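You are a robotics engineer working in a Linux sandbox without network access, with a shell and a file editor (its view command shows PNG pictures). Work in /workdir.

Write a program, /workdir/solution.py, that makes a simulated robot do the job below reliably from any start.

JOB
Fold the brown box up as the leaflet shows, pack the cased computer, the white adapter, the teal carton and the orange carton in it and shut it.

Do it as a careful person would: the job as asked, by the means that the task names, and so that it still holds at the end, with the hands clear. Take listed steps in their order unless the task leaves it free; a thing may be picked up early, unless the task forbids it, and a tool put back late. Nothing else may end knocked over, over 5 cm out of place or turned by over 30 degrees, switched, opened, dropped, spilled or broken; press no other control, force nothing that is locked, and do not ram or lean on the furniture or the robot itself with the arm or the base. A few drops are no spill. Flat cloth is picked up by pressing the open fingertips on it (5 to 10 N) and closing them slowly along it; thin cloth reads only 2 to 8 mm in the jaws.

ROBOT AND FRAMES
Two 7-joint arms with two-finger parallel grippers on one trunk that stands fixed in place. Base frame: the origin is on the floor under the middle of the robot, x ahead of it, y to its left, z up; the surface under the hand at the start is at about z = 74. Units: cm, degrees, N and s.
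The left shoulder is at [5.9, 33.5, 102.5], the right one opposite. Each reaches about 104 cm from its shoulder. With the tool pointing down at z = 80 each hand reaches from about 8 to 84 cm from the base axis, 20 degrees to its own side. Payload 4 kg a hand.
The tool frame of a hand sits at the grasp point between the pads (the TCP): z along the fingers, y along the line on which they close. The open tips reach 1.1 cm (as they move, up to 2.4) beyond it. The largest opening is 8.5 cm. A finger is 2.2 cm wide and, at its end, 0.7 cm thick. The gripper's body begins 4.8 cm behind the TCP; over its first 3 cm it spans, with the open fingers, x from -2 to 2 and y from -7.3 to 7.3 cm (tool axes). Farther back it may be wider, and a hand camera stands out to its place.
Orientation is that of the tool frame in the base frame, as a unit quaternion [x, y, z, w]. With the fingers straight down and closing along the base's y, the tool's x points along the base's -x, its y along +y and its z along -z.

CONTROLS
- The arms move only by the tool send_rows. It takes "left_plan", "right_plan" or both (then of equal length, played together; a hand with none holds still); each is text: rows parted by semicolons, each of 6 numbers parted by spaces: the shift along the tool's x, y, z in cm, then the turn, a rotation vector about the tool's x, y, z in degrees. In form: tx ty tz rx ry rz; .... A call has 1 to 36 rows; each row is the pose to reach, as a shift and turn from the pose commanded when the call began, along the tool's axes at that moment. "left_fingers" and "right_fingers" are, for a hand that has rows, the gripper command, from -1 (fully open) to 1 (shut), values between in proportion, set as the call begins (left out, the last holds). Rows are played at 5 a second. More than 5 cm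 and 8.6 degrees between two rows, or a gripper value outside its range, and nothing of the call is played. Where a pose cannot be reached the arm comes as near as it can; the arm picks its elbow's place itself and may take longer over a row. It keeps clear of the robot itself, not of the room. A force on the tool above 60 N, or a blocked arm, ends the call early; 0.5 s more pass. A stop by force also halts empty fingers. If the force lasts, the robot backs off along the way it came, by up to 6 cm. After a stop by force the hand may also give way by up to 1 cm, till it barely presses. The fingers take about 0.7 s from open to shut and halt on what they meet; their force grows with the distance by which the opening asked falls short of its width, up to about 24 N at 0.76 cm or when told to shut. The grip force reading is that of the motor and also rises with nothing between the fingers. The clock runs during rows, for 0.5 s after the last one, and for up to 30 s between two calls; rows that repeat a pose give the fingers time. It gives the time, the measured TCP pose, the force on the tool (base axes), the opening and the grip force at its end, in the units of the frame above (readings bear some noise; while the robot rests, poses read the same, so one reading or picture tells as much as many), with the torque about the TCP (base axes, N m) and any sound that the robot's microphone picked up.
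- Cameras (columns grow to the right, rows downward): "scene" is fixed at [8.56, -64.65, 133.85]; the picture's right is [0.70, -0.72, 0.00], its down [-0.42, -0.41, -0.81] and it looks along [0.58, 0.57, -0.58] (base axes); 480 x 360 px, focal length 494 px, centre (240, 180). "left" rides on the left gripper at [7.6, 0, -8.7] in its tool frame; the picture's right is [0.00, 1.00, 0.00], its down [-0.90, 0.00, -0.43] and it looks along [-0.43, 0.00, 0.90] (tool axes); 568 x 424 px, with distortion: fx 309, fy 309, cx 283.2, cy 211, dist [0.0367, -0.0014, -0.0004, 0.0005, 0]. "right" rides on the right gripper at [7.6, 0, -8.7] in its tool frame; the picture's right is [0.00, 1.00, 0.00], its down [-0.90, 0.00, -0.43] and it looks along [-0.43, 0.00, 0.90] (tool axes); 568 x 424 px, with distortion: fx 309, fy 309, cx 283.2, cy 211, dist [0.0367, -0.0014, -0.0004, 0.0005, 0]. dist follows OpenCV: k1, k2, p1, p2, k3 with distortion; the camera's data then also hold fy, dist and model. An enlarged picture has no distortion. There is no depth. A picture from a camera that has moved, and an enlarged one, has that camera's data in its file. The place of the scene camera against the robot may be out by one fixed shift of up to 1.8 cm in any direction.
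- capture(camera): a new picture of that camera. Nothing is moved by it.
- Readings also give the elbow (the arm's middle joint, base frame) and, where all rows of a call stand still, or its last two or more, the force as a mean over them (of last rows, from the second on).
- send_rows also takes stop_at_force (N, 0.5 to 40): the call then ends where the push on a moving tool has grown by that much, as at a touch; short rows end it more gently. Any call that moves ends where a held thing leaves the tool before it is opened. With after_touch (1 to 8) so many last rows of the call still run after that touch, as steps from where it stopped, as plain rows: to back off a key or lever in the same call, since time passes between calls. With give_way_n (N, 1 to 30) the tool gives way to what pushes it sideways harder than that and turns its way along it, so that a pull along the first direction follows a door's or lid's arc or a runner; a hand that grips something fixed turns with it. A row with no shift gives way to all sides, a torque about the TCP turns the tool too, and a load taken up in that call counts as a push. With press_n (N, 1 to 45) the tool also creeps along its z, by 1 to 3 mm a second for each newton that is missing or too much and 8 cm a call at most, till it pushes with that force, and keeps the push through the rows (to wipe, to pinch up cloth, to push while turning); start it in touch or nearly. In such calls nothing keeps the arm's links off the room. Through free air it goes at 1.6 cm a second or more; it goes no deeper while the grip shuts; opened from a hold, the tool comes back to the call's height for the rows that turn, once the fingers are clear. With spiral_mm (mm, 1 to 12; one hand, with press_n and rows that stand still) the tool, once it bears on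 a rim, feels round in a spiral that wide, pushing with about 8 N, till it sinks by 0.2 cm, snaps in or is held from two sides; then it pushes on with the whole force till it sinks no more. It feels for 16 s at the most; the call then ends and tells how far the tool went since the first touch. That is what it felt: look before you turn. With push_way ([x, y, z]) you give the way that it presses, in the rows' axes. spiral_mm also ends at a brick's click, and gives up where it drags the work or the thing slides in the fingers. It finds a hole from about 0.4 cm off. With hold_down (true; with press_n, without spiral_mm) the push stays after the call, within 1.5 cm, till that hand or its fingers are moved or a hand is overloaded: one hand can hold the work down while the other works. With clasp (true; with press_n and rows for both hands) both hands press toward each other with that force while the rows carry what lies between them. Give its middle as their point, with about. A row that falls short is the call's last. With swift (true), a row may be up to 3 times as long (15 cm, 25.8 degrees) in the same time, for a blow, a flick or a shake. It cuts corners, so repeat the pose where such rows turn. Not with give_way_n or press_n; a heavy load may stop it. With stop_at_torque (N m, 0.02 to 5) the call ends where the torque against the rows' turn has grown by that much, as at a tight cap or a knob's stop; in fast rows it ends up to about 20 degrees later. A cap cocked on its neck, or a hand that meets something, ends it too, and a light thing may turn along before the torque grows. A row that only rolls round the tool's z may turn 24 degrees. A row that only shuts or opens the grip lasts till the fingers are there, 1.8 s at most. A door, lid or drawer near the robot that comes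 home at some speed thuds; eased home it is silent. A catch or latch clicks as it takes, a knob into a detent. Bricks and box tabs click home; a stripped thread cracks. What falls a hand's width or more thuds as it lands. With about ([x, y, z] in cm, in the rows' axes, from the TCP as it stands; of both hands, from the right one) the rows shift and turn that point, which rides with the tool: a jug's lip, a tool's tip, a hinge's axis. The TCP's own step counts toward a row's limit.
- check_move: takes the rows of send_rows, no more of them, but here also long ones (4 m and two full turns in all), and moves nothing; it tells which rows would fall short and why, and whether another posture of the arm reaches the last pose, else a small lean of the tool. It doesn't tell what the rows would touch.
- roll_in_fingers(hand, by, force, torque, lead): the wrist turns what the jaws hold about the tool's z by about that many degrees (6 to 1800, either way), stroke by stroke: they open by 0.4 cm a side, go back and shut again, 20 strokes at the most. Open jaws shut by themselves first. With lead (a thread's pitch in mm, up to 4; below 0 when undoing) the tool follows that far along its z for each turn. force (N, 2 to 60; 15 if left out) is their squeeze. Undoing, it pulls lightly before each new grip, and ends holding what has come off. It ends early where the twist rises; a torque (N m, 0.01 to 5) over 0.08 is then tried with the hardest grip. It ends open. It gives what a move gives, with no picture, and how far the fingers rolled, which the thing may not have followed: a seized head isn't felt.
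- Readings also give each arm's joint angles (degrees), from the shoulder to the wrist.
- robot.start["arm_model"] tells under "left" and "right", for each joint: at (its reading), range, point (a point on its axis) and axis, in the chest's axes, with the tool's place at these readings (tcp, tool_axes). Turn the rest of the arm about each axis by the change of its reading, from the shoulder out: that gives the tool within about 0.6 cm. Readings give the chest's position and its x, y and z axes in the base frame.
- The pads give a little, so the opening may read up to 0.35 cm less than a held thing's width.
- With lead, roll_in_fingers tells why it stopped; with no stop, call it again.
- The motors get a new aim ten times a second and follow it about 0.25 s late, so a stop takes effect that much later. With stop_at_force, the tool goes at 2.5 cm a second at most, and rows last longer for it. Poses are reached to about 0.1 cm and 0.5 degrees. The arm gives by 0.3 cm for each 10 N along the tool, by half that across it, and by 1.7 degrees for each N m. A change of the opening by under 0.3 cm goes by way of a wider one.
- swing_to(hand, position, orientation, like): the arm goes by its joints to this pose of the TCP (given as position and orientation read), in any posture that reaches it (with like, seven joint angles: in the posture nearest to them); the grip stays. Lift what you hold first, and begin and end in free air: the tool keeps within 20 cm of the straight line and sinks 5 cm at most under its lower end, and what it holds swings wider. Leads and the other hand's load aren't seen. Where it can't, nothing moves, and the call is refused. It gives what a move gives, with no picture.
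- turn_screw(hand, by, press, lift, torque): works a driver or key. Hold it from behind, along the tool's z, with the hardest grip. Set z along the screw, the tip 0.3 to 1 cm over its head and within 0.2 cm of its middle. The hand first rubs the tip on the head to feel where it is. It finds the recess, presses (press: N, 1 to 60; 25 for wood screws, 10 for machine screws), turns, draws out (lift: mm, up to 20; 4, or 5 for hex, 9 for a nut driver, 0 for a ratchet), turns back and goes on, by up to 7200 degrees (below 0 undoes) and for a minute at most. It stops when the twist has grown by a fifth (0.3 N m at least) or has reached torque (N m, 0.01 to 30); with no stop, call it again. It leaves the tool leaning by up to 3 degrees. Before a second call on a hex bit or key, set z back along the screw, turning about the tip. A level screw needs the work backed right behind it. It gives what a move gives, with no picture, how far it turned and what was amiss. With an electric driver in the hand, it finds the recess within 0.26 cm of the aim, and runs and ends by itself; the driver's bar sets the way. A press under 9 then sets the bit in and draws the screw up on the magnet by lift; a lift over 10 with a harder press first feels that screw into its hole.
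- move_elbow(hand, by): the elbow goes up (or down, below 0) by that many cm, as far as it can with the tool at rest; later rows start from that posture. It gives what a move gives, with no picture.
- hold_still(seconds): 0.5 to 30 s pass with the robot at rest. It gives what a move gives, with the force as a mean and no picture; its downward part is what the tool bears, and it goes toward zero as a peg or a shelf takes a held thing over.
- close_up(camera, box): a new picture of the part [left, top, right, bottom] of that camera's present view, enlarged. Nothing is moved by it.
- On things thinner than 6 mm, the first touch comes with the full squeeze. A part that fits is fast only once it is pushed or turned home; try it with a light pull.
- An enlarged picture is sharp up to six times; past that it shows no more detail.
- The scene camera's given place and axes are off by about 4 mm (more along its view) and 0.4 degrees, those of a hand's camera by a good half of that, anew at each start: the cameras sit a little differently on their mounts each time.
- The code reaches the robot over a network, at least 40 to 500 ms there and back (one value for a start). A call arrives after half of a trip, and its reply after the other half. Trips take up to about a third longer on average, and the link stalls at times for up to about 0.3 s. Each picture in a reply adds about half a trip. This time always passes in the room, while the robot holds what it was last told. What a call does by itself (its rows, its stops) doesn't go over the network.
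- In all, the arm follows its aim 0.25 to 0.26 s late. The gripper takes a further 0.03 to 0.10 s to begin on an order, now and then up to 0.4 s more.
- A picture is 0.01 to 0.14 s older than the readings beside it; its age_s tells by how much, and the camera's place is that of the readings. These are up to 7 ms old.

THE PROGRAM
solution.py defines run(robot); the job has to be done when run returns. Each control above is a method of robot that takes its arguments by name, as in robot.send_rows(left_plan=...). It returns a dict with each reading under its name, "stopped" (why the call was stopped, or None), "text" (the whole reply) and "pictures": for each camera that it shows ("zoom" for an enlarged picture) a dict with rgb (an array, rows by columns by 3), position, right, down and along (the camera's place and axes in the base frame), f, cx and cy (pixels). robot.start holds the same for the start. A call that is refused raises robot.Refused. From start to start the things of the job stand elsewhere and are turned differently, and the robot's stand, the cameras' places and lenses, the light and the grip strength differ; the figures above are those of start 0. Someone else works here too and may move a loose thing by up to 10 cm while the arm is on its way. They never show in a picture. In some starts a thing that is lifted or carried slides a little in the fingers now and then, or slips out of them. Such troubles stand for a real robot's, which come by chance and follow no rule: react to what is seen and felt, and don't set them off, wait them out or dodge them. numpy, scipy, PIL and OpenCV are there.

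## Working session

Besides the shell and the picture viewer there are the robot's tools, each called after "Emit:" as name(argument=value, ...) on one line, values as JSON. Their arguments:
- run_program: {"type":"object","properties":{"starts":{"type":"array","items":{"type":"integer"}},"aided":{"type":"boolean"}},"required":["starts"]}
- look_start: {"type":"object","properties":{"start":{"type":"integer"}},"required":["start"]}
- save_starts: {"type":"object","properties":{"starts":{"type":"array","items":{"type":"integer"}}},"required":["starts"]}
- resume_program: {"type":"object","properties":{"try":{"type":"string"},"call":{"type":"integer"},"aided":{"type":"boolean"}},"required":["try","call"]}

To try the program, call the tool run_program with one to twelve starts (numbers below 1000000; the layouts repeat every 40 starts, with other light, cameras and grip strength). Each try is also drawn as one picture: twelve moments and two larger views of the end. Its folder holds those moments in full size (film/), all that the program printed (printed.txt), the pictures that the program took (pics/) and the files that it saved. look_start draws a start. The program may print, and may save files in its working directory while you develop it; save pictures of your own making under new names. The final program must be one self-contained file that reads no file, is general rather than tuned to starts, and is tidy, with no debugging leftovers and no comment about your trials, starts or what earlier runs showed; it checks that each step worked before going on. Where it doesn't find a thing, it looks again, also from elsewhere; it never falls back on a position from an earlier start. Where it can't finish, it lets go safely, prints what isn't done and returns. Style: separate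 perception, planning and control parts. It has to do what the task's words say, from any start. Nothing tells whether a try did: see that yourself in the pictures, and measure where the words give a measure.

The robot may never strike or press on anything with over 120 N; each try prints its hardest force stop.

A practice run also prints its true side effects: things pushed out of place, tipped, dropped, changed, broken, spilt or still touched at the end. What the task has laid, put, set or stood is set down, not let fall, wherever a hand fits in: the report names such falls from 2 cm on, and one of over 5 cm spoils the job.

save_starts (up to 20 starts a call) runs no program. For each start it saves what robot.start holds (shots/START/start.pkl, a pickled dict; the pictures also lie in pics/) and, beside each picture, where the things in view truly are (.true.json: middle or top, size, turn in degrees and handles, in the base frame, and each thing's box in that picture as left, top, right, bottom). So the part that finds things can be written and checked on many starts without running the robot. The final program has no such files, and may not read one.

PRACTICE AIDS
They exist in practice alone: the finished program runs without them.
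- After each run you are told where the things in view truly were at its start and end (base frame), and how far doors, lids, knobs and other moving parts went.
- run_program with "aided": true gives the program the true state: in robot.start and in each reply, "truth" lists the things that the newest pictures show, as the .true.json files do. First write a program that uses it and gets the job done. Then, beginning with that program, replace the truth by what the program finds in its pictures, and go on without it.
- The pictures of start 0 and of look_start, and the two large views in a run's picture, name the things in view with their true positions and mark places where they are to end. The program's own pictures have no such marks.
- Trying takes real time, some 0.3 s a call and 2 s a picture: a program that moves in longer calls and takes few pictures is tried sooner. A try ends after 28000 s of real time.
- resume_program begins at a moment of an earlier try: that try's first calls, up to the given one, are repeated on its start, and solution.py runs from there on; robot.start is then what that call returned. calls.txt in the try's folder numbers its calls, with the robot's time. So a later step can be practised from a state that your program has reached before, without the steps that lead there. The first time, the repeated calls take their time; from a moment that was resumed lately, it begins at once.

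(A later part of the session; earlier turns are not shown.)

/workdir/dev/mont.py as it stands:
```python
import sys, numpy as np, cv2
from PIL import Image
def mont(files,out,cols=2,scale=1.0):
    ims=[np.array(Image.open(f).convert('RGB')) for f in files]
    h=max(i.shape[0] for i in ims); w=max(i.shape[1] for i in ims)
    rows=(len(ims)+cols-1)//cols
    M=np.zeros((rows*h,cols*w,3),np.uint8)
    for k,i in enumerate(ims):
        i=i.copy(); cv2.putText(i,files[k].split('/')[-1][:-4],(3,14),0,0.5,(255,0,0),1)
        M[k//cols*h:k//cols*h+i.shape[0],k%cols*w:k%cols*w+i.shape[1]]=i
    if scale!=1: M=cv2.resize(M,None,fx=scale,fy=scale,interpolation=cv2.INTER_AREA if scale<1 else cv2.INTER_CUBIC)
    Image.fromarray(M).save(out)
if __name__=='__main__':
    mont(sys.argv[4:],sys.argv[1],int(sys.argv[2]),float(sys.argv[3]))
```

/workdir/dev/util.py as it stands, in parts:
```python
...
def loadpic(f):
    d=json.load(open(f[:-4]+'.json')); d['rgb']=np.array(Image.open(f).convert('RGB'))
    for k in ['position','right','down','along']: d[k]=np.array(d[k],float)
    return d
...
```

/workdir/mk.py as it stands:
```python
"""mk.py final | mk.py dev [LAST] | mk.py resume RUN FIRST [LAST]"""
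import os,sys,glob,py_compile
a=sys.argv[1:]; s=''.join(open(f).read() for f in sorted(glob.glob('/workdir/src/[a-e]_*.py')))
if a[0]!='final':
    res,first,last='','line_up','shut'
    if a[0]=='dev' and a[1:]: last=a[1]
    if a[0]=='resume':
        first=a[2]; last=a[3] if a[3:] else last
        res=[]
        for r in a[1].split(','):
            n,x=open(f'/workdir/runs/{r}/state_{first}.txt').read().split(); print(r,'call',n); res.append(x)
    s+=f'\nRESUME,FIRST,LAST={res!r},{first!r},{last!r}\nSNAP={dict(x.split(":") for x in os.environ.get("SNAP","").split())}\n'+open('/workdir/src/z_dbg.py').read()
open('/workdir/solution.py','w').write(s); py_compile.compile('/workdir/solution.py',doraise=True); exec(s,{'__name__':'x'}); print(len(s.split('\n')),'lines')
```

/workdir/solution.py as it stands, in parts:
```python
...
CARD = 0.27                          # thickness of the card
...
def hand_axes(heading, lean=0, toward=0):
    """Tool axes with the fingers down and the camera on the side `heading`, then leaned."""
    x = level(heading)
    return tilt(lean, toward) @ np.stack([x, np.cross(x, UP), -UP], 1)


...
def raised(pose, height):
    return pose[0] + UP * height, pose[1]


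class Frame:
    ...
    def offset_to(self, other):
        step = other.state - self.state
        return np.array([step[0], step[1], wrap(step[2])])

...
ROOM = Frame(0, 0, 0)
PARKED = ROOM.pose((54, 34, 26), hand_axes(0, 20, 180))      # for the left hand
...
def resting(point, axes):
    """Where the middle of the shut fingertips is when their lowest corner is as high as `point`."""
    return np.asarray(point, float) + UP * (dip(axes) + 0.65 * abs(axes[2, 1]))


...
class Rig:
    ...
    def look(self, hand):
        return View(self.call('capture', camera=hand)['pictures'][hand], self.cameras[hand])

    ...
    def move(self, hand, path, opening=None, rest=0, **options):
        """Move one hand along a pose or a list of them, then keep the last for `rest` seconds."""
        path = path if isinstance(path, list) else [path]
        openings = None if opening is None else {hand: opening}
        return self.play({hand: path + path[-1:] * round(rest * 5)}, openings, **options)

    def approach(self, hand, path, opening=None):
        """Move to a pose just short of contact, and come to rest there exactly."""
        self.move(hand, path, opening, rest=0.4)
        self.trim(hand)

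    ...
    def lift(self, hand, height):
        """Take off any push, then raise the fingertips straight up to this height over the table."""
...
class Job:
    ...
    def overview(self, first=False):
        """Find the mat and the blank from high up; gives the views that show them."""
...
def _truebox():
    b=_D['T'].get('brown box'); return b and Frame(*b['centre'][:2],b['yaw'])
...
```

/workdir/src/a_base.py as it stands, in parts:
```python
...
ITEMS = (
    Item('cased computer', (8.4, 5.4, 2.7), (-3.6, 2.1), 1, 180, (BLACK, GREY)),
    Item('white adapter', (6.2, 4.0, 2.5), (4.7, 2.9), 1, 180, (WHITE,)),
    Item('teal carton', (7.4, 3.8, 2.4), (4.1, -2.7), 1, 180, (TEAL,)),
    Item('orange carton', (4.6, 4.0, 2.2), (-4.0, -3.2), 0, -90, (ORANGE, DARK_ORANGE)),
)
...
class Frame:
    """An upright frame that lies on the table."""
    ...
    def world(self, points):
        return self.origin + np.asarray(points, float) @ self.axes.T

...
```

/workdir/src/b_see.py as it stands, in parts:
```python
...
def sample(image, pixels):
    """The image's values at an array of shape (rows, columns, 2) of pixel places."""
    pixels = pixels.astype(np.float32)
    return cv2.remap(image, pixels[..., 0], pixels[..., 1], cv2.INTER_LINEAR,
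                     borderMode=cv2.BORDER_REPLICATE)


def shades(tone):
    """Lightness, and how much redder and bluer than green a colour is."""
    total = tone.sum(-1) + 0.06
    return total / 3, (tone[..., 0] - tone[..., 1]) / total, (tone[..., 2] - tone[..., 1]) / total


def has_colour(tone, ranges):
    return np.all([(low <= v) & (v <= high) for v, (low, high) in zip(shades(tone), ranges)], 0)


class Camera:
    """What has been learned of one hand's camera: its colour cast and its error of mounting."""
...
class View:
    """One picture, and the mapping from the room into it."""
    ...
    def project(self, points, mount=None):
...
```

```bash
cd /workdir; ls runs/055_start23/pics/*.png | sed -n 52,66p | xargs -n1 basename | tr '\n' ' '; grep capture runs/055_start23/calls.txt | grep -n -E '^(309|311|314|325) '; sed -n '/^def fit_item/,/^def find_item/p' src/b_see.py; sed -n 1,32p src/b_see.py; cat /tmp/t2.py | head -50
```

```text
342_left.png 344_left.png 354_right.png 357_right.png 360_right.png 363_left.png 366_right.png 368_right.png 371_right.png 374_left.png 377_right.png 380_right.png 389_right.png 391_right.png 402_right.png 51:309 768.7 s capture
52:311 771.3 s capture
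53:314 776.8 s capture
57:325 798.7 s capture
def fit_item(view, item, frame, floor=0.0):
    """Lay the thing's edges on the view, from a rough place."""
    logs = np.log(view.tone + 0.08)
    grid = np.stack(np.meshgrid(*[np.linspace(-1, 1, 7)] * 3), -1).reshape(-1, 3)
    for span, half_gap in ((0.9, 2.5), (0.3, 1.5), (0.1, 1.5)):
        points, ways = item_edges(view, item, frame)
        states = frame.state + grid * span * (1, 1, 12)
        cos, sin = cosd(states[:, 2:]), sind(states[:, 2:])
        pixels = view.project(np.stack(np.broadcast_arrays(
            states[:, :1] + cos * points[:, 0] - sin * points[:, 1],
            states[:, 1:2] + sin * points[:, 0] + cos * points[:, 1], TABLE + floor + points[:, 2]), -1))
        seen = view.clear_of_fingers(pixels[len(grid) // 2][None])[0]
        if seen.mean() < 0.45:
            return Sighting(frame, 0.1)
        contrast = np.linalg.norm(sample(logs, pixels + ways * half_gap) - sample(logs, pixels - ways * half_gap), axis=-1)
        scores = (contrast / (contrast + 0.3))[:, seen].mean(1) * np.sqrt(seen.mean())
        frame = Frame(*states[scores.argmax()])
    return Sighting(frame, scores.max())


def find_item(view, item, x_range, y_range, floor=0.0):


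# ======================================================================================
# Perception
# ======================================================================================

MAT_TONE = np.array([0.76, 1.0, 0.88], np.float32)      # the green mat under white light
# The hand's own open fingers in its picture: one of them, as (right, down) per unit of depth.
OWN_FINGER = np.array([(0.31, 0.12), (0.46, 0.12), (0.68, 0.32), (1.0, 0.42), (1.0, 0.8),
                       (0.55, 0.8), (0.52, 0.55), (0.38, 0.5), (0.31, 0.3)])

Mat = namedtuple('Mat', 'near far left right')
Edges = namedtuple('Edges', 'view points normals pixels expected')
Sighting = namedtuple('Sighting', 'frame score')


def sample(image, pixels):
    """The image's values at an array of shape (rows, columns, 2) of pixel places."""
    pixels = pixels.astype(np.float32)
    return cv2.remap(image, pixels[..., 0], pixels[..., 1], cv2.INTER_LINEAR,
                     borderMode=cv2.BORDER_REPLICATE)


def shades(tone):
    """Lightness, and how much redder and bluer than green a colour is."""
    total = tone.sum(-1) + 0.06
    return total / 3, (tone[..., 0] - tone[..., 1]) / total, (tone[..., 2] - tone[..., 1]) / total


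def has_colour(tone, ranges):
    return np.all([(low <= v) & (v <= high) for v, (low, high) in zip(shades(tone), ranges)], 0)

import sys,glob,time; sys.path.insert(0,'/workdir/dev')
from util import *
exec(open('/workdir/src/a_base.py').read()+open('/workdir/src/b_see.py').read())
np.set_printoptions(precision=2,suppress=True,linewidth=200)
from multiprocessing import Pool
def one(s):
    out=[]
    T=truth(s); C={h:Camera() for h in HANDS}
    fs=[f for f in sorted(glob.glob(f'/workdir/runs/044_start{s}/pics/0*.png')) if '000_' not in f]
    V=[View(loadpic(f),C[f.split('_')[-1][:-4]]) for f in fs]
    mat=find_mat(V[:2]); F=search_box(V[:2],FLAT); fit_box(V[:6],fit_box(V[:2],F,FLAT),FLAT,calibrate=True)
    for k,v in enumerate(V):
        if 2<=k<6: continue
        for j,it in enumerate(ITEMS):
            t=T[it.name]; tr=Frame(*t['centre'][:2],t['yaw'])
            if s==23 and j==2 and k>=8: tr=Frame(75.3,34.6,-109)
            if s==33 and j==3 and k>=9: tr=Frame(72.1,7.5,178)
            f,sc=find_item(v,it,(mat.near-2,mat.far+9),(mat.left-45,mat.left+2))
            vis=v.clear_of_fingers(v.project(tr.world(cuboid(it.size)))[None]).mean()
            e=None if f is None else np.r_[tr.offset_to(f)[:2],wrap(f.yaw-tr.yaw,180)]
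            ok=e is not None and np.hypot(*e[:2])<0.45 and abs(e[2])<4
            if ok: out.append(((j,k>=6),[*np.abs(e),sc]))
            elif (e is not None and sc>0.35) or vis>0.8 : print(s,k,it.name,vis,e,round(float(sc),2))
    return out
R={}
for o in Pool(6).map(one,[0,1,3,7,9,13,18,23,30,33,36,38]):
    for k,v in o: R.setdefault(k,[]).append(v)
for k,v in sorted(R.items()): print(k,len(v),np.min(v,0),np.max(v,0))
C=Camera(); View(loadpic('/workdir/runs/045_start27/pics/006_left.png'),C)
v=View(loadpic('/workdir/runs/045_start27/pics/185_left.png'),C); t=truth(27)['cased computer']; print(t['centre'],t['yaw'])
f,sc=find_item(v,ITEMS[0],t['centre'][0]+np.array([-12,12]),t['centre'][1]+np.array([-12,12])); print(f and f.state,sc)
```

```bash
cd /workdir; P=runs/055_start23/pics; ls $P/*.png | sed -n 44,58p | xargs -n1 basename | tr '\n' ' '; python3 dev/mont.py /tmp/m.png 2 0.9 $P/3{09,11,14,25}_*.png 2>&1 | tail -1; grep -n capture runs/055_start23/calls.txt | head -3; cat dev/util.py
```

```text
304_right.png 307_left.png 310_left.png 312_left.png 323_right.png 325_right.png 335_right.png 339_left.png 342_left.png 344_left.png 354_right.png 357_right.png 360_right.png 363_left.png 366_right.png FileNotFoundError: [Errno 2] No such file or directory: 'runs/055_start23/pics/309_*.png'
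4:4 18.6 s capture
5:5 19.3 s capture
7:7 23.4 s capture
import pickle, json, numpy as np, cv2
from PIL import Image
def loadpic(f):
    d=json.load(open(f[:-4]+'.json')); d['rgb']=np.array(Image.open(f).convert('RGB'))
    for k in ['position','right','down','along']: d[k]=np.array(d[k],float)
    return d
def proj(p,P):
    P=np.asarray(P,float); d=P-p['position']; z=d@p['along']; x=d@p['right']/z; y=d@p['down']/z
    if p.get('dist') is not None:
        k1,k2,p1,p2,k3=p['dist']; r=x*x+y*y; s=1+k1*r+k2*r*r+k3*r**3
        x,y=x*s+2*p1*x*y+p2*(r+2*x*x), y*s+p1*(r+2*y*y)+2*p2*x*y
    return np.stack([p['f']*x+p['cx'],p.get('fy',p['f'])*y+p['cy']],-1),z
def truth(i):
    T={}
    for c in ['scene','right','left']:
        for t in json.load(open(f'/workdir/shots/{i}/pics/000_{c}.true.json'))['things']: T[t['name']]=t
    return T
def start(i): return pickle.load(open(f'/workdir/shots/{i}/start.pkl','rb'))
def ortho(p,o,yaw,xr,yr,z,res):
    a=np.radians(yaw); X,Y=np.meshgrid(np.arange(xr[0],xr[1],1/res),np.arange(yr[1],yr[0],-1/res))
    W=np.stack([o[0]+np.cos(a)*X-np.sin(a)*Y,o[1]+np.sin(a)*X+np.cos(a)*Y,np.full_like(X,z)],-1)
    uv,zz=proj(p,W); uv=uv.astype(np.float32)
    m=(zz>0)&(uv[...,0]>=0)&(uv[...,1]>=0)&(uv[...,0]<p['rgb'].shape[1]-1)&(uv[...,1]<p['rgb'].shape[0]-1)
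    return cv2.remap(p['rgb'],uv[...,0],uv[...,1],cv2.INTER_LINEAR)*m[...,None],m
```

```bash
cd /workdir; cat > dev/pic.py <<'E'
import sys,glob
def pic(run,call):
    caps=[int(l.split()[0]) for l in open(f'/workdir/runs/{run}/calls.txt') if 'capture' in l]
    fs=[f for f in sorted(glob.glob(f'/workdir/runs/{run}/pics/*.png'),key=lambda f:int(f.split('/')[-1].split('_')[0])) if '/000_' not in f]
    return fs[caps.index(int(call))]
if __name__=='__main__': print(*[pic(sys.argv[1],c) for c in sys.argv[2:]])
E
F=$(python3 dev/pic.py 055_start23 309 311 314 325); echo $F; python3 dev/mont.py /tmp/m.png 2 0.9 $F
```

```text
/workdir/runs/055_start23/pics/354_right.png /workdir/runs/055_start23/pics/357_right.png /workdir/runs/055_start23/pics/360_right.png /workdir/runs/055_start23/pics/371_right.png
```

View /tmp/m.png

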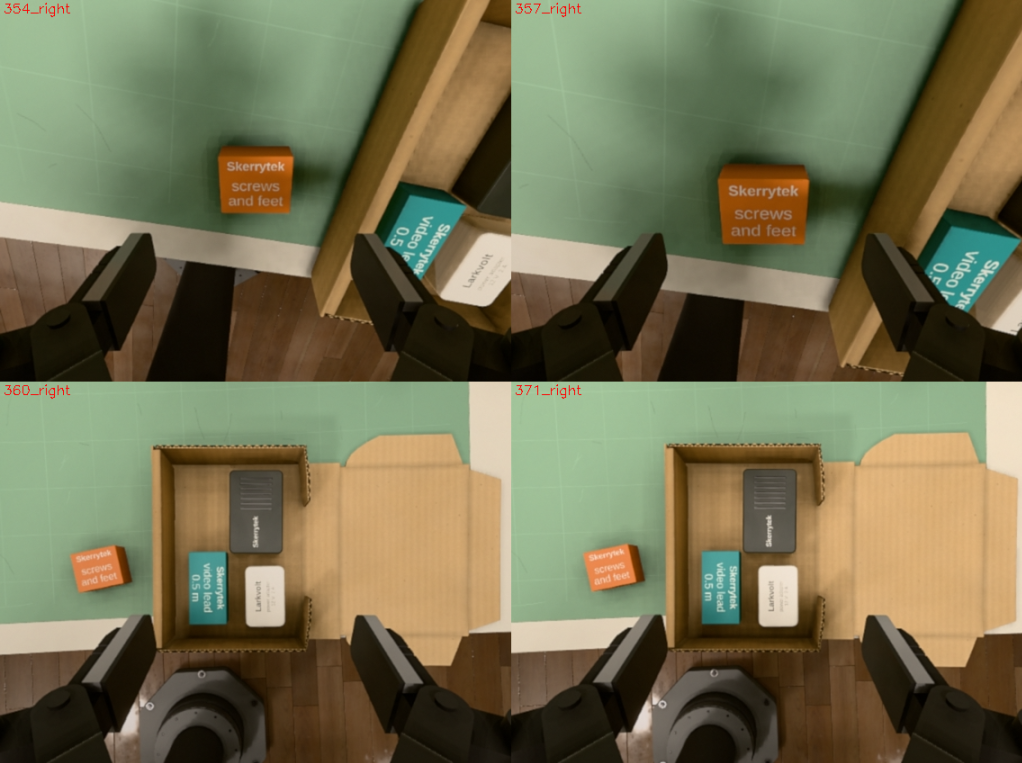

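```bash
cd /workdir; cat > /tmp/t3.py <<'E'
import sys,glob; sys.path.insert(0,'/workdir/dev')
from util import *; from pic import pic
exec(open('/workdir/src/a_base.py').read()+open('/workdir/src/b_see.py').read())
np.set_printoptions(precision=2,suppress=True,linewidth=200)
C=Camera(); View(loadpic(pic('055_start23',5)),C)
def st(call,item,fr,floor):
    v=View(loadpic(pic('055_start23',call)),C)
    g=np.stack(np.meshgrid(np.linspace(-.45,.45,20)*item.size[0],np.linspace(-.45,.45,20)*item.size[1],[floor+item.size[2]]),-1).reshape(20,20,3)
    t=sample(v.tone,v.project(fr.world(g))); s=np.array(shades(t)).reshape(3,-1)
    print(call,item.name,np.percentile(s,[5,25,50,75,95],axis=1).T.round(2).tolist(), np.any([has_colour(t,c) for c in item.colours],0).mean())
for c in (309,311,314): st(c,ITEMS[3],Frame(59,-5,100),0)
for c in (314,325): st(c,ITEMS[0],Frame(64.05,-21.55,-3),.27)
E
python3 /tmp/t3.py
```

```text
309 orange carton [[0.47, 0.49, 0.53, 0.67, 0.85], [0.08, 0.14, 0.24, 0.27, 0.28], [-0.31, -0.3, -0.25, -0.12, -0.06]] 0.525
311 orange carton [[0.43, 0.45, 0.49, 0.6, 0.81], [0.08, 0.15, 0.25, 0.28, 0.28], [-0.31, -0.31, -0.27, -0.13, -0.06]] 0.4
314 orange carton [[0.85, 0.89, 0.91, 1.03, 1.13], [0.08, 0.11, 0.16, 0.18, 0.18], [-0.12, -0.11, -0.1, -0.06, -0.04]] 0.7425
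314 cased computer [[0.44, 0.49, 0.53, 0.55, 0.61], [-0.01, -0.01, -0.01, -0.01, -0.0], [-0.02, -0.01, -0.01, -0.0, 0.01]] 0.715
325 cased computer [[0.48, 0.52, 0.56, 0.59, 0.67], [-0.01, -0.01, -0.01, -0.01, -0.0], [-0.02, -0.01, -0.01, -0.0, 0.01]] 0.395
```

```bash
cd /workdir; sed -i 's/^GREY = .*/GREY = ((0.0, 0.75), (-0.06, 0.08), (-0.25, 0.04))/; s/^DARK_ORANGE = .*/DARK_ORANGE = ((0.2, 0.75), (0.135, 0.6), (-0.5, -0.06))/; s/^ORANGE = .*/ORANGE = ((0.7, 1.6), (0.11, 0.5), (-0.4, -0.055))/' src/a_base.py; (time python3 /tmp/t2.py) 2>&1 | tail -24; grep -n -i -A22 'def drag' dev/st.py dev/lib.py | head -60
```

```text
7 1 cased computer 0.5 [ -4.27 -19.    29.  ] 0.64
30 7 orange carton 0.75 [-0.18  0.18 13.4 ] 0.52
30 9 cased computer 0.5 [ -1.27   1.13 -90.  ] 0.45
9 6 orange carton 0.375 [ 0.28 -0.35 83.6 ] 0.48
33 7 orange carton 0.875 [ 0.77 -0.7  28.6 ] 0.47
13 8 white adapter 0.125 [ 20.65 -16.87 -86.8 ] 0.42
13 9 white adapter 0.0 [ 21.75 -23.07 -86.8 ] 0.42
13 9 orange carton 1.0 [ 0.47 -0.18 -1.2 ] 0.75
38 0 cased computer 1.0 [ 0.1   0.45 -0.6 ] 0.78
38 9 cased computer 0.875 [0.15 0.67 0.6 ] 0.52
(0, False) 21 [0.02 0.02 0.2  0.74] [0.33 0.4  1.8  0.83]
(0, True) 10 [0.   0.   0.   0.53] [0.15 0.43 0.6  0.77]
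(1, False) 20 [0.   0.02 0.   0.6 ] [0.2  0.32 1.4  0.77]
(1, True) 12 [0.   0.   0.   0.58] [0.25 0.15 1.   0.74]
(2, False) 23 [0.   0.   0.   0.68] [0.33 0.38 1.2  0.81]
(2, True) 8 [0.03 0.   0.   0.61] [0.08 0.13 0.8  0.76]
(3, False) 24 [0.   0.   0.   0.68] [0.18 0.27 2.2  0.79]
(3, True) 10 [0.   0.   0.   0.72] [0.1  0.12 1.   0.79]
[45.3, 10.6, 75.3] 16.0
[45.47 10.63 16.  ] 0.7356230616569519

real	2m18.300s
user	4m25.723s
sys	0m2.127s
dev/st.py:21:def drag(g,goal):
dev/st.py-22-    for _ in range(6):
dev/st.py-23-        B=g.tbox(); d=goal.o-B.o; dy=(goal.yaw-B.yaw+180)%360-180; print('drag',d,dy)
dev/st.py-24-        if np.linalg.norm(d)<1 and abs(dy)<2.5: return
dev/st.py-25-        k=min(1.4,12/np.linalg.norm(d),30/max(abs(dy),1e-3)); F=[Box(B.o+k*d*t,B.yaw+k*dy*t*t) for t in np.linspace(0,1,2+int(k*max(np.linalg.norm(d),abs(dy)/2.5)/0.8))]
dev/st.py-26-        A={'left':(0,-8),'right':(0,14)}; O={'left':WORLD.R@ori(180,20,-60),'right':WORLD.R@ori(180,8,40)}
dev/st.py-27-        def at(F,dz,h): R=O[h]; return (F.p((*A[h],0.27+dz+1.1*abs(R[2,0])+0.65*abs(R[2,1])))-R[:,2]*TIP,R)
dev/st.py-28-        g.go(**{h:[at(B,z,h) for z in (6,1,0.2,-0.2)]+[at(f,-0.2,h) for f in F]+[at(F[-1],z,h) for z in (-0.2,0.7,6)] for h in HANDS},lf=1,rf=1)
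dev/st.py-29-class Flap:
dev/st.py-30-    """A flat flap as the pad sees it: u outward from its crease, z up, v along the crease."""
dev/st.py-31-    def __init__(s,g,h,H,U,L,R,w=8.5):
dev/st.py-32-        s.g,s.h,s.H,s.U,s.L,s.R,s.w=g,h,np.array(H,float),np.array(U,float),L,R,w; s.off=pad(R,U,w)
dev/st.py-33-    def at(s,u,z,v=0): return s.g.box.pose(s.H+s.U*u+UP*(z+1.1*abs(s.R[2,0]))+np.cross(UP,s.U)*v,s.R,s.off)
dev/st.py-34-    def go(s,pts,tag=None):
dev/st.py-35-        s.g.move(s.h,[s.at(*p) for p in pts],fcmd(s.w))
dev/st.py-36-        if tag: s.g.show(tag,s.h,s.off)
dev/st.py-37-        return s.g.push(s.h)
dev/st.py-38-    def nudge(s,force,curve,sink=0.1,let_go=True):
dev/st.py-39-        """Catch the edge on the pad and bend the flap up far enough for it to stay clear of the table."""
dev/st.py-40-        L=s.L; u=L-force/15
dev/st.py-41-        f=s.go([(L+0.9,3),(L+0.9,0.8),(L+0.9,0.2),(L+0.8,-sink),(L+0.1,-sink),((L+u)/2,-sink)]+[(u,-sink)]*3,'push')
dev/st.py-42-        for _ in range(3):
dev/st.py-43-            n=f@s.U-0.5*max(f[2],0)
```

```bash
cd /workdir; cat > dev/x1.py <<'E'

def run(robot):
    job=Job(robot); rig=job.rig; job.overview(first=True); rig.move('left',PARKED)
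    def tb():
        rig.look('right'); return _truebox()
    for name,axes in (('up',hand_axes(0)),('pitch15',hand_axes(0,15,180)),('roll15',hand_axes(0,15,-90))):
        for opening in (0,):
            for force in (3,8,18):
                B=tb(); p=B.world((0,6,CARD))-ROOM.origin
                pose=ROOM.pose(resting(p,axes),axes)
                rig.approach('right',[raised(pose,5),raised(pose,1.5)],opening)
                rig.move('right',raised(pose,0.3),rest=0.4)
                for _ in range(6):
                    f=rig.force('right')
                    if abs(f[2]-force)<0.15*force: break
                    rig.move('right',raised(rig.aim['right'],float(np.clip((f[2]-force)/22,-0.4,0.4))),rest=0.4)
                out=[np.round(rig.force('right'),1)]; a=rig.aim['right']
                for way in ((0,3,0),(0,6,0),(3,6,0),(0,0,0)):
                    rig.move('right',(a[0]+way,a[1]),step=0.8,rest=0.2); out.append(np.round(rig.force('right'),1)); out.append(np.round(B.offset_to(_truebox()),1))
                print(name,force,*out,flush=True)
                rig.lift('right',12)
E
python3 mk.py dev && cat dev/x1.py >> solution.py
```

```text
1607 lines
```

Emit:
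run_program(starts=[9,33], aided=true)

```text
start 9: the program ran to its end; ended at 188 s after 109 calls; force stops 0; side effects: none; picture: runs/056_start9/film.png
truly, at the start (base frame, cm): brown box middle [55.4, -25.4, 74.1], turned 146.0 degrees; cased computer middle [68.4, 3.2, 75.3], turned 153.0 degrees; brown box inside top [55.3, -25.5, 74.3], turned 146.0 degrees; white adapter middle [58.4, 0.9, 75.2], turned 131.0 degrees; teal carton middle [81.2, 9.0, 75.2], turned 11.0 degrees; orange carton middle [63.1, 15.2, 75.1], turned -98.0 degrees; brown box right back ear middle [40.4, -26.8, 74.1], turned to 0.0 degrees (shut 90.0, open 0.0); brown box back wall middle [50.2, -33.3, 74.1], turned to -0.0 degrees (shut 90.0, open 0.0); brown box right side middle [45.6, -18.9, 74.1], turned to 0.0 degrees (shut 90.0, open 0.0); brown box right lid wing middle [36.1, -35.1, 74.1], turned to 0.0 degrees (shut 90.0, open 0.0); brown box lid middle [45.2, -40.8, 74.1], turned to -0.0 degrees (shut 90.0, open 0.0); brown box left back ear middle [59.9, -39.7, 74.1], turned to 0.0 degrees (shut 90.0, open 0.0); brown box lid flap middle [40.5, -47.9, 74.1], turned to 0.0 degrees (shut 90.0, open 0.0); brown box left lid wing middle [54.0, -46.9, 74.1], turned to 0.0 degrees (shut 90.0, open 0.0); brown box front wall middle [60.6, -17.5, 74.1], turned to -0.0 degrees (shut 90.0, open 0.0); brown box right front ear middle [51.0, -10.9, 74.1], turned to 0.0 degrees (shut 90.0, open 0.0)
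truly, at the end (base frame, cm): brown box middle [59.1, -23.0, 74.1], turned 149.0 degrees; cased computer middle [68.4, 3.2, 75.3], turned 153.0 degrees; brown box inside top [59.1, -23.2, 74.3], turned 149.0 degrees; white adapter middle [59.6, 3.0, 75.2], turned 165.0 degrees; teal carton middle [81.2, 9.0, 75.2], turned 11.0 degrees; orange carton middle [63.1, 15.2, 75.1], turned -98.0 degrees; brown box back wall middle [54.3, -31.2, 74.2], turned to 0.0 degrees (shut 90.0, open 0.0); brown box lid middle [49.7, -38.9, 74.2], turned to -0.1 degrees (shut 90.0, open 0.0); brown box left back ear middle [64.4, -37.1, 74.2], turned to 0.5 degrees (shut 90.0, open 0.0); brown box right back ear middle [44.3, -25.1, 74.2], turned to 1.3 degrees (shut 90.0, open 0.0); brown box left side middle [69.2, -29.0, 74.2], turned to 0.3 degrees (shut 90.0, open 0.0); brown box right side middle [49.1, -17.0, 74.2], turned to 0.4 degrees (shut 90.0, open 0.0); brown box left lid wing middle [58.8, -44.6, 74.2], turned to 0.1 degrees (shut 90.0, open 0.0); brown box right lid wing middle [40.3, -33.6, 74.2], turned to 0.1 degrees (shut 90.0, open 0.0); brown box front wall middle [64.0, -14.9, 74.2], turned to 0.2 degrees (shut 90.0, open 0.0); brown box wall top middle [65.2, -12.8, 74.2], turned to 0.1 degrees (shut 90.0, open 0.0)
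truly, parts that move: brown box right back ear turns from 90 (shut) to 0 (open) degrees: 0 at the start, 0 to 1.3 on the way, 1.3 at the end; brown box back wall turns from 90 (shut) to 0 (open) degrees: -0 at the start, -0 to 0.2 on the way, 0 at the end; brown box right side turns from 90 (shut) to 0 (open) degrees: 0 at the start, 0 to 0.4 on the way, 0.4 at the end; brown box right lid wing turns from 90 (shut) to 0 (open) degrees: 0 at the start, 0 to 0.1 on the way, 0.1 at the end; brown box lid turns from 90 (shut) to 0 (open) degrees: -0 at the start, -0.3 to -0 on the way, -0.1 at the end; brown box left back ear turns from 90 (shut) to 0 (open) degrees: 0 at the start, 0 to 0.5 on the way, 0.5 at the end; brown box lid flap turns from 90 (shut) to 0 (open) degrees: 0 at the start, 0 to 0 on the way, 0 at the end; brown box left lid wing turns from 90 (shut) to 0 (open) degrees: 0 at the start, 0 to 0.1 on the way, 0.1 at the end
up 3 [-0.4 -0.4  2.7] [ 0.3 -1.7  3.5] [0.  1.2 1. ] [ 0.1 -2.1  3.6] [0.  2.7 1. ] [-1.   0.8  3.1] [1.3 2.7 1. ] [1.5 2.2 4.2] [ 0.1 -0.1  0. ]
up 8 [-2.2 -0.2  8.5] [-0.2 -2.1  6.1] [0.2 2.3 0. ] [-0.9 -4.2  9.4] [0.3 4.7 0. ] [-3.7  0.3 10.2] [2.4 4.9 1. ] [0.3 2.5 6.8] [0.3 0.5 1. ]
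up 18 [-5.  -0.6 16.1] [-0.3 -6.2 16.5] [0.4 2.4 0. ] [-0.3 -5.6 13.7] [0.3 5.2 0. ] [-6.4 -0.5 15.5] [2.6 5.6 0. ] [ 3.4  5.1 14.1] [0.4 0.6 1. ]
pitch15 3 [ 0.2 -0.1  2.8] [-0.1 -1.2  2.8] [0.2 1.4 0. ] [ 0.3 -0.7  2.7] [0.3 2.6 0. ] [-0.3  0.4  2.9] [ 1.8  2.6 -1. ] [-0.7  0.4  3.4] [ 0.3 -0.7  0. ]
pitch15 8 [-1.9 -0.2  8.3] [ 0.2 -2.5  6.8] [0.1 2.2 0. ] [-0.1 -2.   7.8] [ 0.2  4.5 -1. ] [-3.3  1.3  8.2] [ 2.7  4.7 -1. ] [0.6 1.3 6.8] [0.7 0.2 0. ]
pitch15 18 [-5.4 -0.2 17.9] [ 0.1 -6.3 15.5] [0.4 2.3 0. ] [-0.1 -5.9 16.5] [0.5 5.1 0. ] [-7.2  0.6 18.2] [2.8 5.6 0. ] [ 3.2  4.3 16.1] [0.8 0.6 0. ]
roll15 3 [-0.2  0.   3.2] [ 0.3 -1.5  4.1] [0.1 1.8 0. ] [ 0.7 -1.   5.7] [0.2 4.  0. ] [-3.3 -0.5  6.6] [2.3 4.2 0. ] [0.1 1.5 2.6] [0.4 0.1 0. ]
roll15 8 [-2.5 -0.4  8.4] [ 0.6 -2.7  7.2] [0.3 2.4 0. ] [ 0.8 -3.1  7.1] [0.4 5.  0. ] [-3.5 -0.1  8.5] [2.4 5.2 1. ] [1.9 1.7 6.6] [0.3 0.5 0. ]
roll15 18 [-5.4 -1.2 16.8] [ 0.7 -5.7 15.7] [0.5 2.4 0. ] [-0.8 -6.5 16.2] [0.5 5.3 0. ] [-8.  -0.1 17.3] [2.7 5.9 1. ] [ 2.7  5.  15.6] [0.6 0.9 1. ]

start 33: the program ran to its end; ended at 200 s after 116 calls; force stops 0; side effects: none; picture: runs/056_start33/film.png
truly, at the start (base frame, cm): brown box middle [61.7, -18.8, 74.1], turned 169.0 degrees; cased computer middle [79.9, -1.7, 75.3], turned -63.0 degrees; brown box inside top [61.7, -19.0, 74.3], turned 169.0 degrees; white adapter middle [62.0, 1.2, 75.2], turned -9.0 degrees; teal carton middle [75.9, 12.3, 75.2], turned 144.0 degrees; orange carton middle [63.0, 9.9, 75.1], turned 173.0 degrees; brown box right back ear middle [48.5, -25.8, 74.1], turned to 0.0 degrees (shut 90.0, open 0.0); brown box right side middle [50.2, -16.6, 74.1], turned to 0.0 degrees (shut 90.0, open 0.0); brown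 box right lid wing middle [47.6, -35.1, 74.1], turned to 0.0 degrees (shut 90.0, open 0.0); brown box back wall middle [59.9, -28.1, 74.1], turned to -0.0 degrees (shut 90.0, open 0.0); brown box lid middle [58.2, -36.9, 74.1], turned to 0.0 degrees (shut 90.0, open 0.0); brown box right front ear middle [52.1, -7.1, 74.1], turned to 0.0 degrees (shut 90.0, open 0.0); brown box front wall middle [63.6, -9.5, 74.1], turned to -0.0 degrees (shut 90.0, open 0.0); brown box wall top middle [64.0, -7.2, 74.1], turned to -0.0 degrees (shut 90.0, open 0.0); brown box lid flap middle [56.5, -45.3, 74.1], turned to 0.0 degrees (shut 90.0, open 0.0); brown box left back ear middle [71.4, -30.3, 74.1], turned to 0.0 degrees (shut 90.0, open 0.0)
truly, at the end (base frame, cm): brown box middle [63.8, -18.0, 74.1], turned 171.0 degrees; cased computer middle [81.9, -0.3, 75.3], turned -56.0 degrees; brown box inside top [63.7, -18.1, 74.3], turned 171.0 degrees; white adapter middle [63.4, 6.1, 75.2], turned -9.0 degrees; teal carton middle [75.9, 12.3, 75.2], turned 144.0 degrees; orange carton middle [63.0, 10.2, 75.1], turned 171.0 degrees; brown box back wall middle [62.3, -27.3, 74.2], turned to 0.0 degrees (shut 90.0, open 0.0); brown box lid middle [60.9, -36.2, 74.2], turned to -0.0 degrees (shut 90.0, open 0.0); brown box left back ear middle [73.9, -29.1, 74.2], turned to 0.6 degrees (shut 90.0, open 0.0); brown box right back ear middle [50.8, -25.5, 74.2], turned to 1.1 degrees (shut 90.0, open 0.0); brown box left side middle [75.3, -19.8, 74.2], turned to 0.3 degrees (shut 90.0, open 0.0); brown box right side middle [52.2, -16.2, 74.2], turned to 0.4 degrees (shut 90.0, open 0.0); brown box left lid wing middle [71.5, -38.1, 74.2], turned to 0.1 degrees (shut 90.0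, open 0.0); brown box right lid wing middle [50.3, -34.8, 74.2], turned to 0.1 degrees (shut 90.0, open 0.0); brown box front wall middle [65.2, -8.6, 74.2], turned to 0.2 degrees (shut 90.0, open 0.0); brown box wall top middle [65.6, -6.2, 74.2], turned to 0.2 degrees (shut 90.0, open 0.0)
truly, parts that move: brown box right back ear turns from 90 (shut) to 0 (open) degrees: 0 at the start, 0 to 1.1 on the way, 1.1 at the end; brown box right side turns from 90 (shut) to 0 (open) degrees: 0 at the start, 0 to 0.4 on the way, 0.4 at the end; brown box right lid wing turns from 90 (shut) to 0 (open) degrees: 0 at the start, 0 to 0.1 on the way, 0.1 at the end; brown box back wall turns from 90 (shut) to 0 (open) degrees: -0 at the start, -0 to 0.2 on the way, 0 at the end; brown box lid turns from 90 (shut) to 0 (open) degrees: 0 at the start, -0.2 to 0 on the way, -0 at the end; brown box right front ear turns from 90 (shut) to 0 (open) degrees: 0 at the start, 0 to 0 on the way, -0 at the end; brown box front wall turns from 90 (shut) to 0 (open) degrees: -0 at the start, -0 to 0.5 on the way, 0.2 at the end; brown box wall top turns from 90 (shut) to 0 (open) degrees: -0 at the start, -0 to 0.2 on the way, 0.2 at the end
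up 3 [-0.4 -1.   2.7] [ 0.5 -0.1 -0.5] [0.1 0.3 0. ] [0.5 0.4 0.6] [0.1 0.3 0. ] [ 0.   0.1 -0.1] [0.1 0.3 0. ] [0.2 0.9 2.7] [-0.6 -1.2  0. ]
up 8 [-2.5 -0.   7.7] [-0.1 -2.5  9.2] [0.3 2.1 0. ] [-0.5 -3.3  7.5] [0.3 4.3 0. ] [-2.7  0.5  7.8] [2.1 4.4 1. ] [1.8 2.7 8.5] [0.1 0.  1. ]
up 18 [-5.6 -1.6 16.2] [-1.2 -5.7 15.3] [0.7 2.6 0. ] [ 0.1 -5.  13.8] [0.6 5.2 0. ] [-7.2  0.2 17.8] [2.8 5.8 0. ] [ 1.5  3.4 13.1] [0.7 0.7 0. ]
pitch15 3 [1.  0.8 2.6] [-0.6 -1.   3. ] [0.  1.6 0. ] [ 0.4 -2.   4. ] [0.2 3.4 0. ] [-0.8  0.6  3. ] [1.5 3.4 0. ] [1.4 1.3 4.2] [-0.1 -0.4  0. ]
pitch15 8 [-2.4 -0.5  7.7] [-0.6 -1.8  6.5] [0.1 2.  0. ] [-0.1 -3.2  7.6] [ 0.2  4.4 -1. ] [-2.5  0.5  7. ] [ 2.6  4.5 -1. ] [-0.2  1.5  5.6] [ 0.5 -0.1  0. ]
pitch15 18 [-4.9 -1.7 17.1] [ 0.2 -5.  15.6] [0.4 2.4 0. ] [-0.2 -7.9 16.6] [0.5 5.  0. ] [-6.3  0.7 18. ] [2.9 5.5 1. ] [-0.1  4.5 14.3] [0.8 0.6 1. ]
roll15 3 [ 0.4 -0.1  3.7] [ 0.5 -1.1  5.4] [0.  1.9 0. ] [ 0.1 -1.   3.6] [0.1 4.3 0. ] [-0.6 -0.4  4.2] [ 2.1  4.4 -1. ] [0.4 1.7 4. ] [ 0.   0.2 -1. ]
roll15 8 [-2.2 -0.7  9. ] [ 0.8 -2.2  6.1] [0.2 2.3 0. ] [ 1.1 -1.7  6.8] [0.3 4.9 0. ] [-3.7  0.4  8.7] [2.3 5.1 1. ] [1.6 2.6 7.2] [0.3 0.5 0. ]
roll15 18 [-5.5 -0.9 16.5] [ 1.1 -3.7 13.2] [0.4 2.4 0. ] [-1.  -4.8 13.6] [0.3 5.2 0. ] [-6.3 -0.7 15.5] [2.5 5.8 1. ] [ 2.2  2.3 13.8] [0.4 0.8 1. ]
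```

```bash
cd /workdir; find runs -name '*zoom*.png' | head; ls runs/003_start0/pics | head -20
```

```text
runs/003_start0/pics/004_zoom.png
runs/003_start0/pics/008_zoom.png
runs/003_start0/pics/005_zoom.png
runs/003_start0/pics/007_zoom.png
runs/003_start0/pics/009_zoom.png
runs/003_start0/pics/001_zoom.png
runs/003_start0/pics/006_zoom.png
runs/003_start0/pics/010_zoom.png
runs/003_start0/pics/003_zoom.png
runs/003_start0/pics/002_zoom.png
000_left.json
000_left.png
000_right.json
000_right.png
000_scene.json
000_scene.png
001_zoom.json
001_zoom.png
002_zoom.json
002_zoom.png
003_zoom.json
003_zoom.png
004_zoom.json
004_zoom.png
005_zoom.json
005_zoom.png
006_zoom.json
006_zoom.png
007_zoom.json
007_zoom.png
```

```bash
cd /workdir; python3 dev/mont.py /tmp/m.png 3 0.6 runs/003_start0/pics/00[1-9]_zoom.png; python3 -c "
from PIL import Image; print(Image.open('/tmp/m.png').size)"
```

```text
(1022, 758)
```

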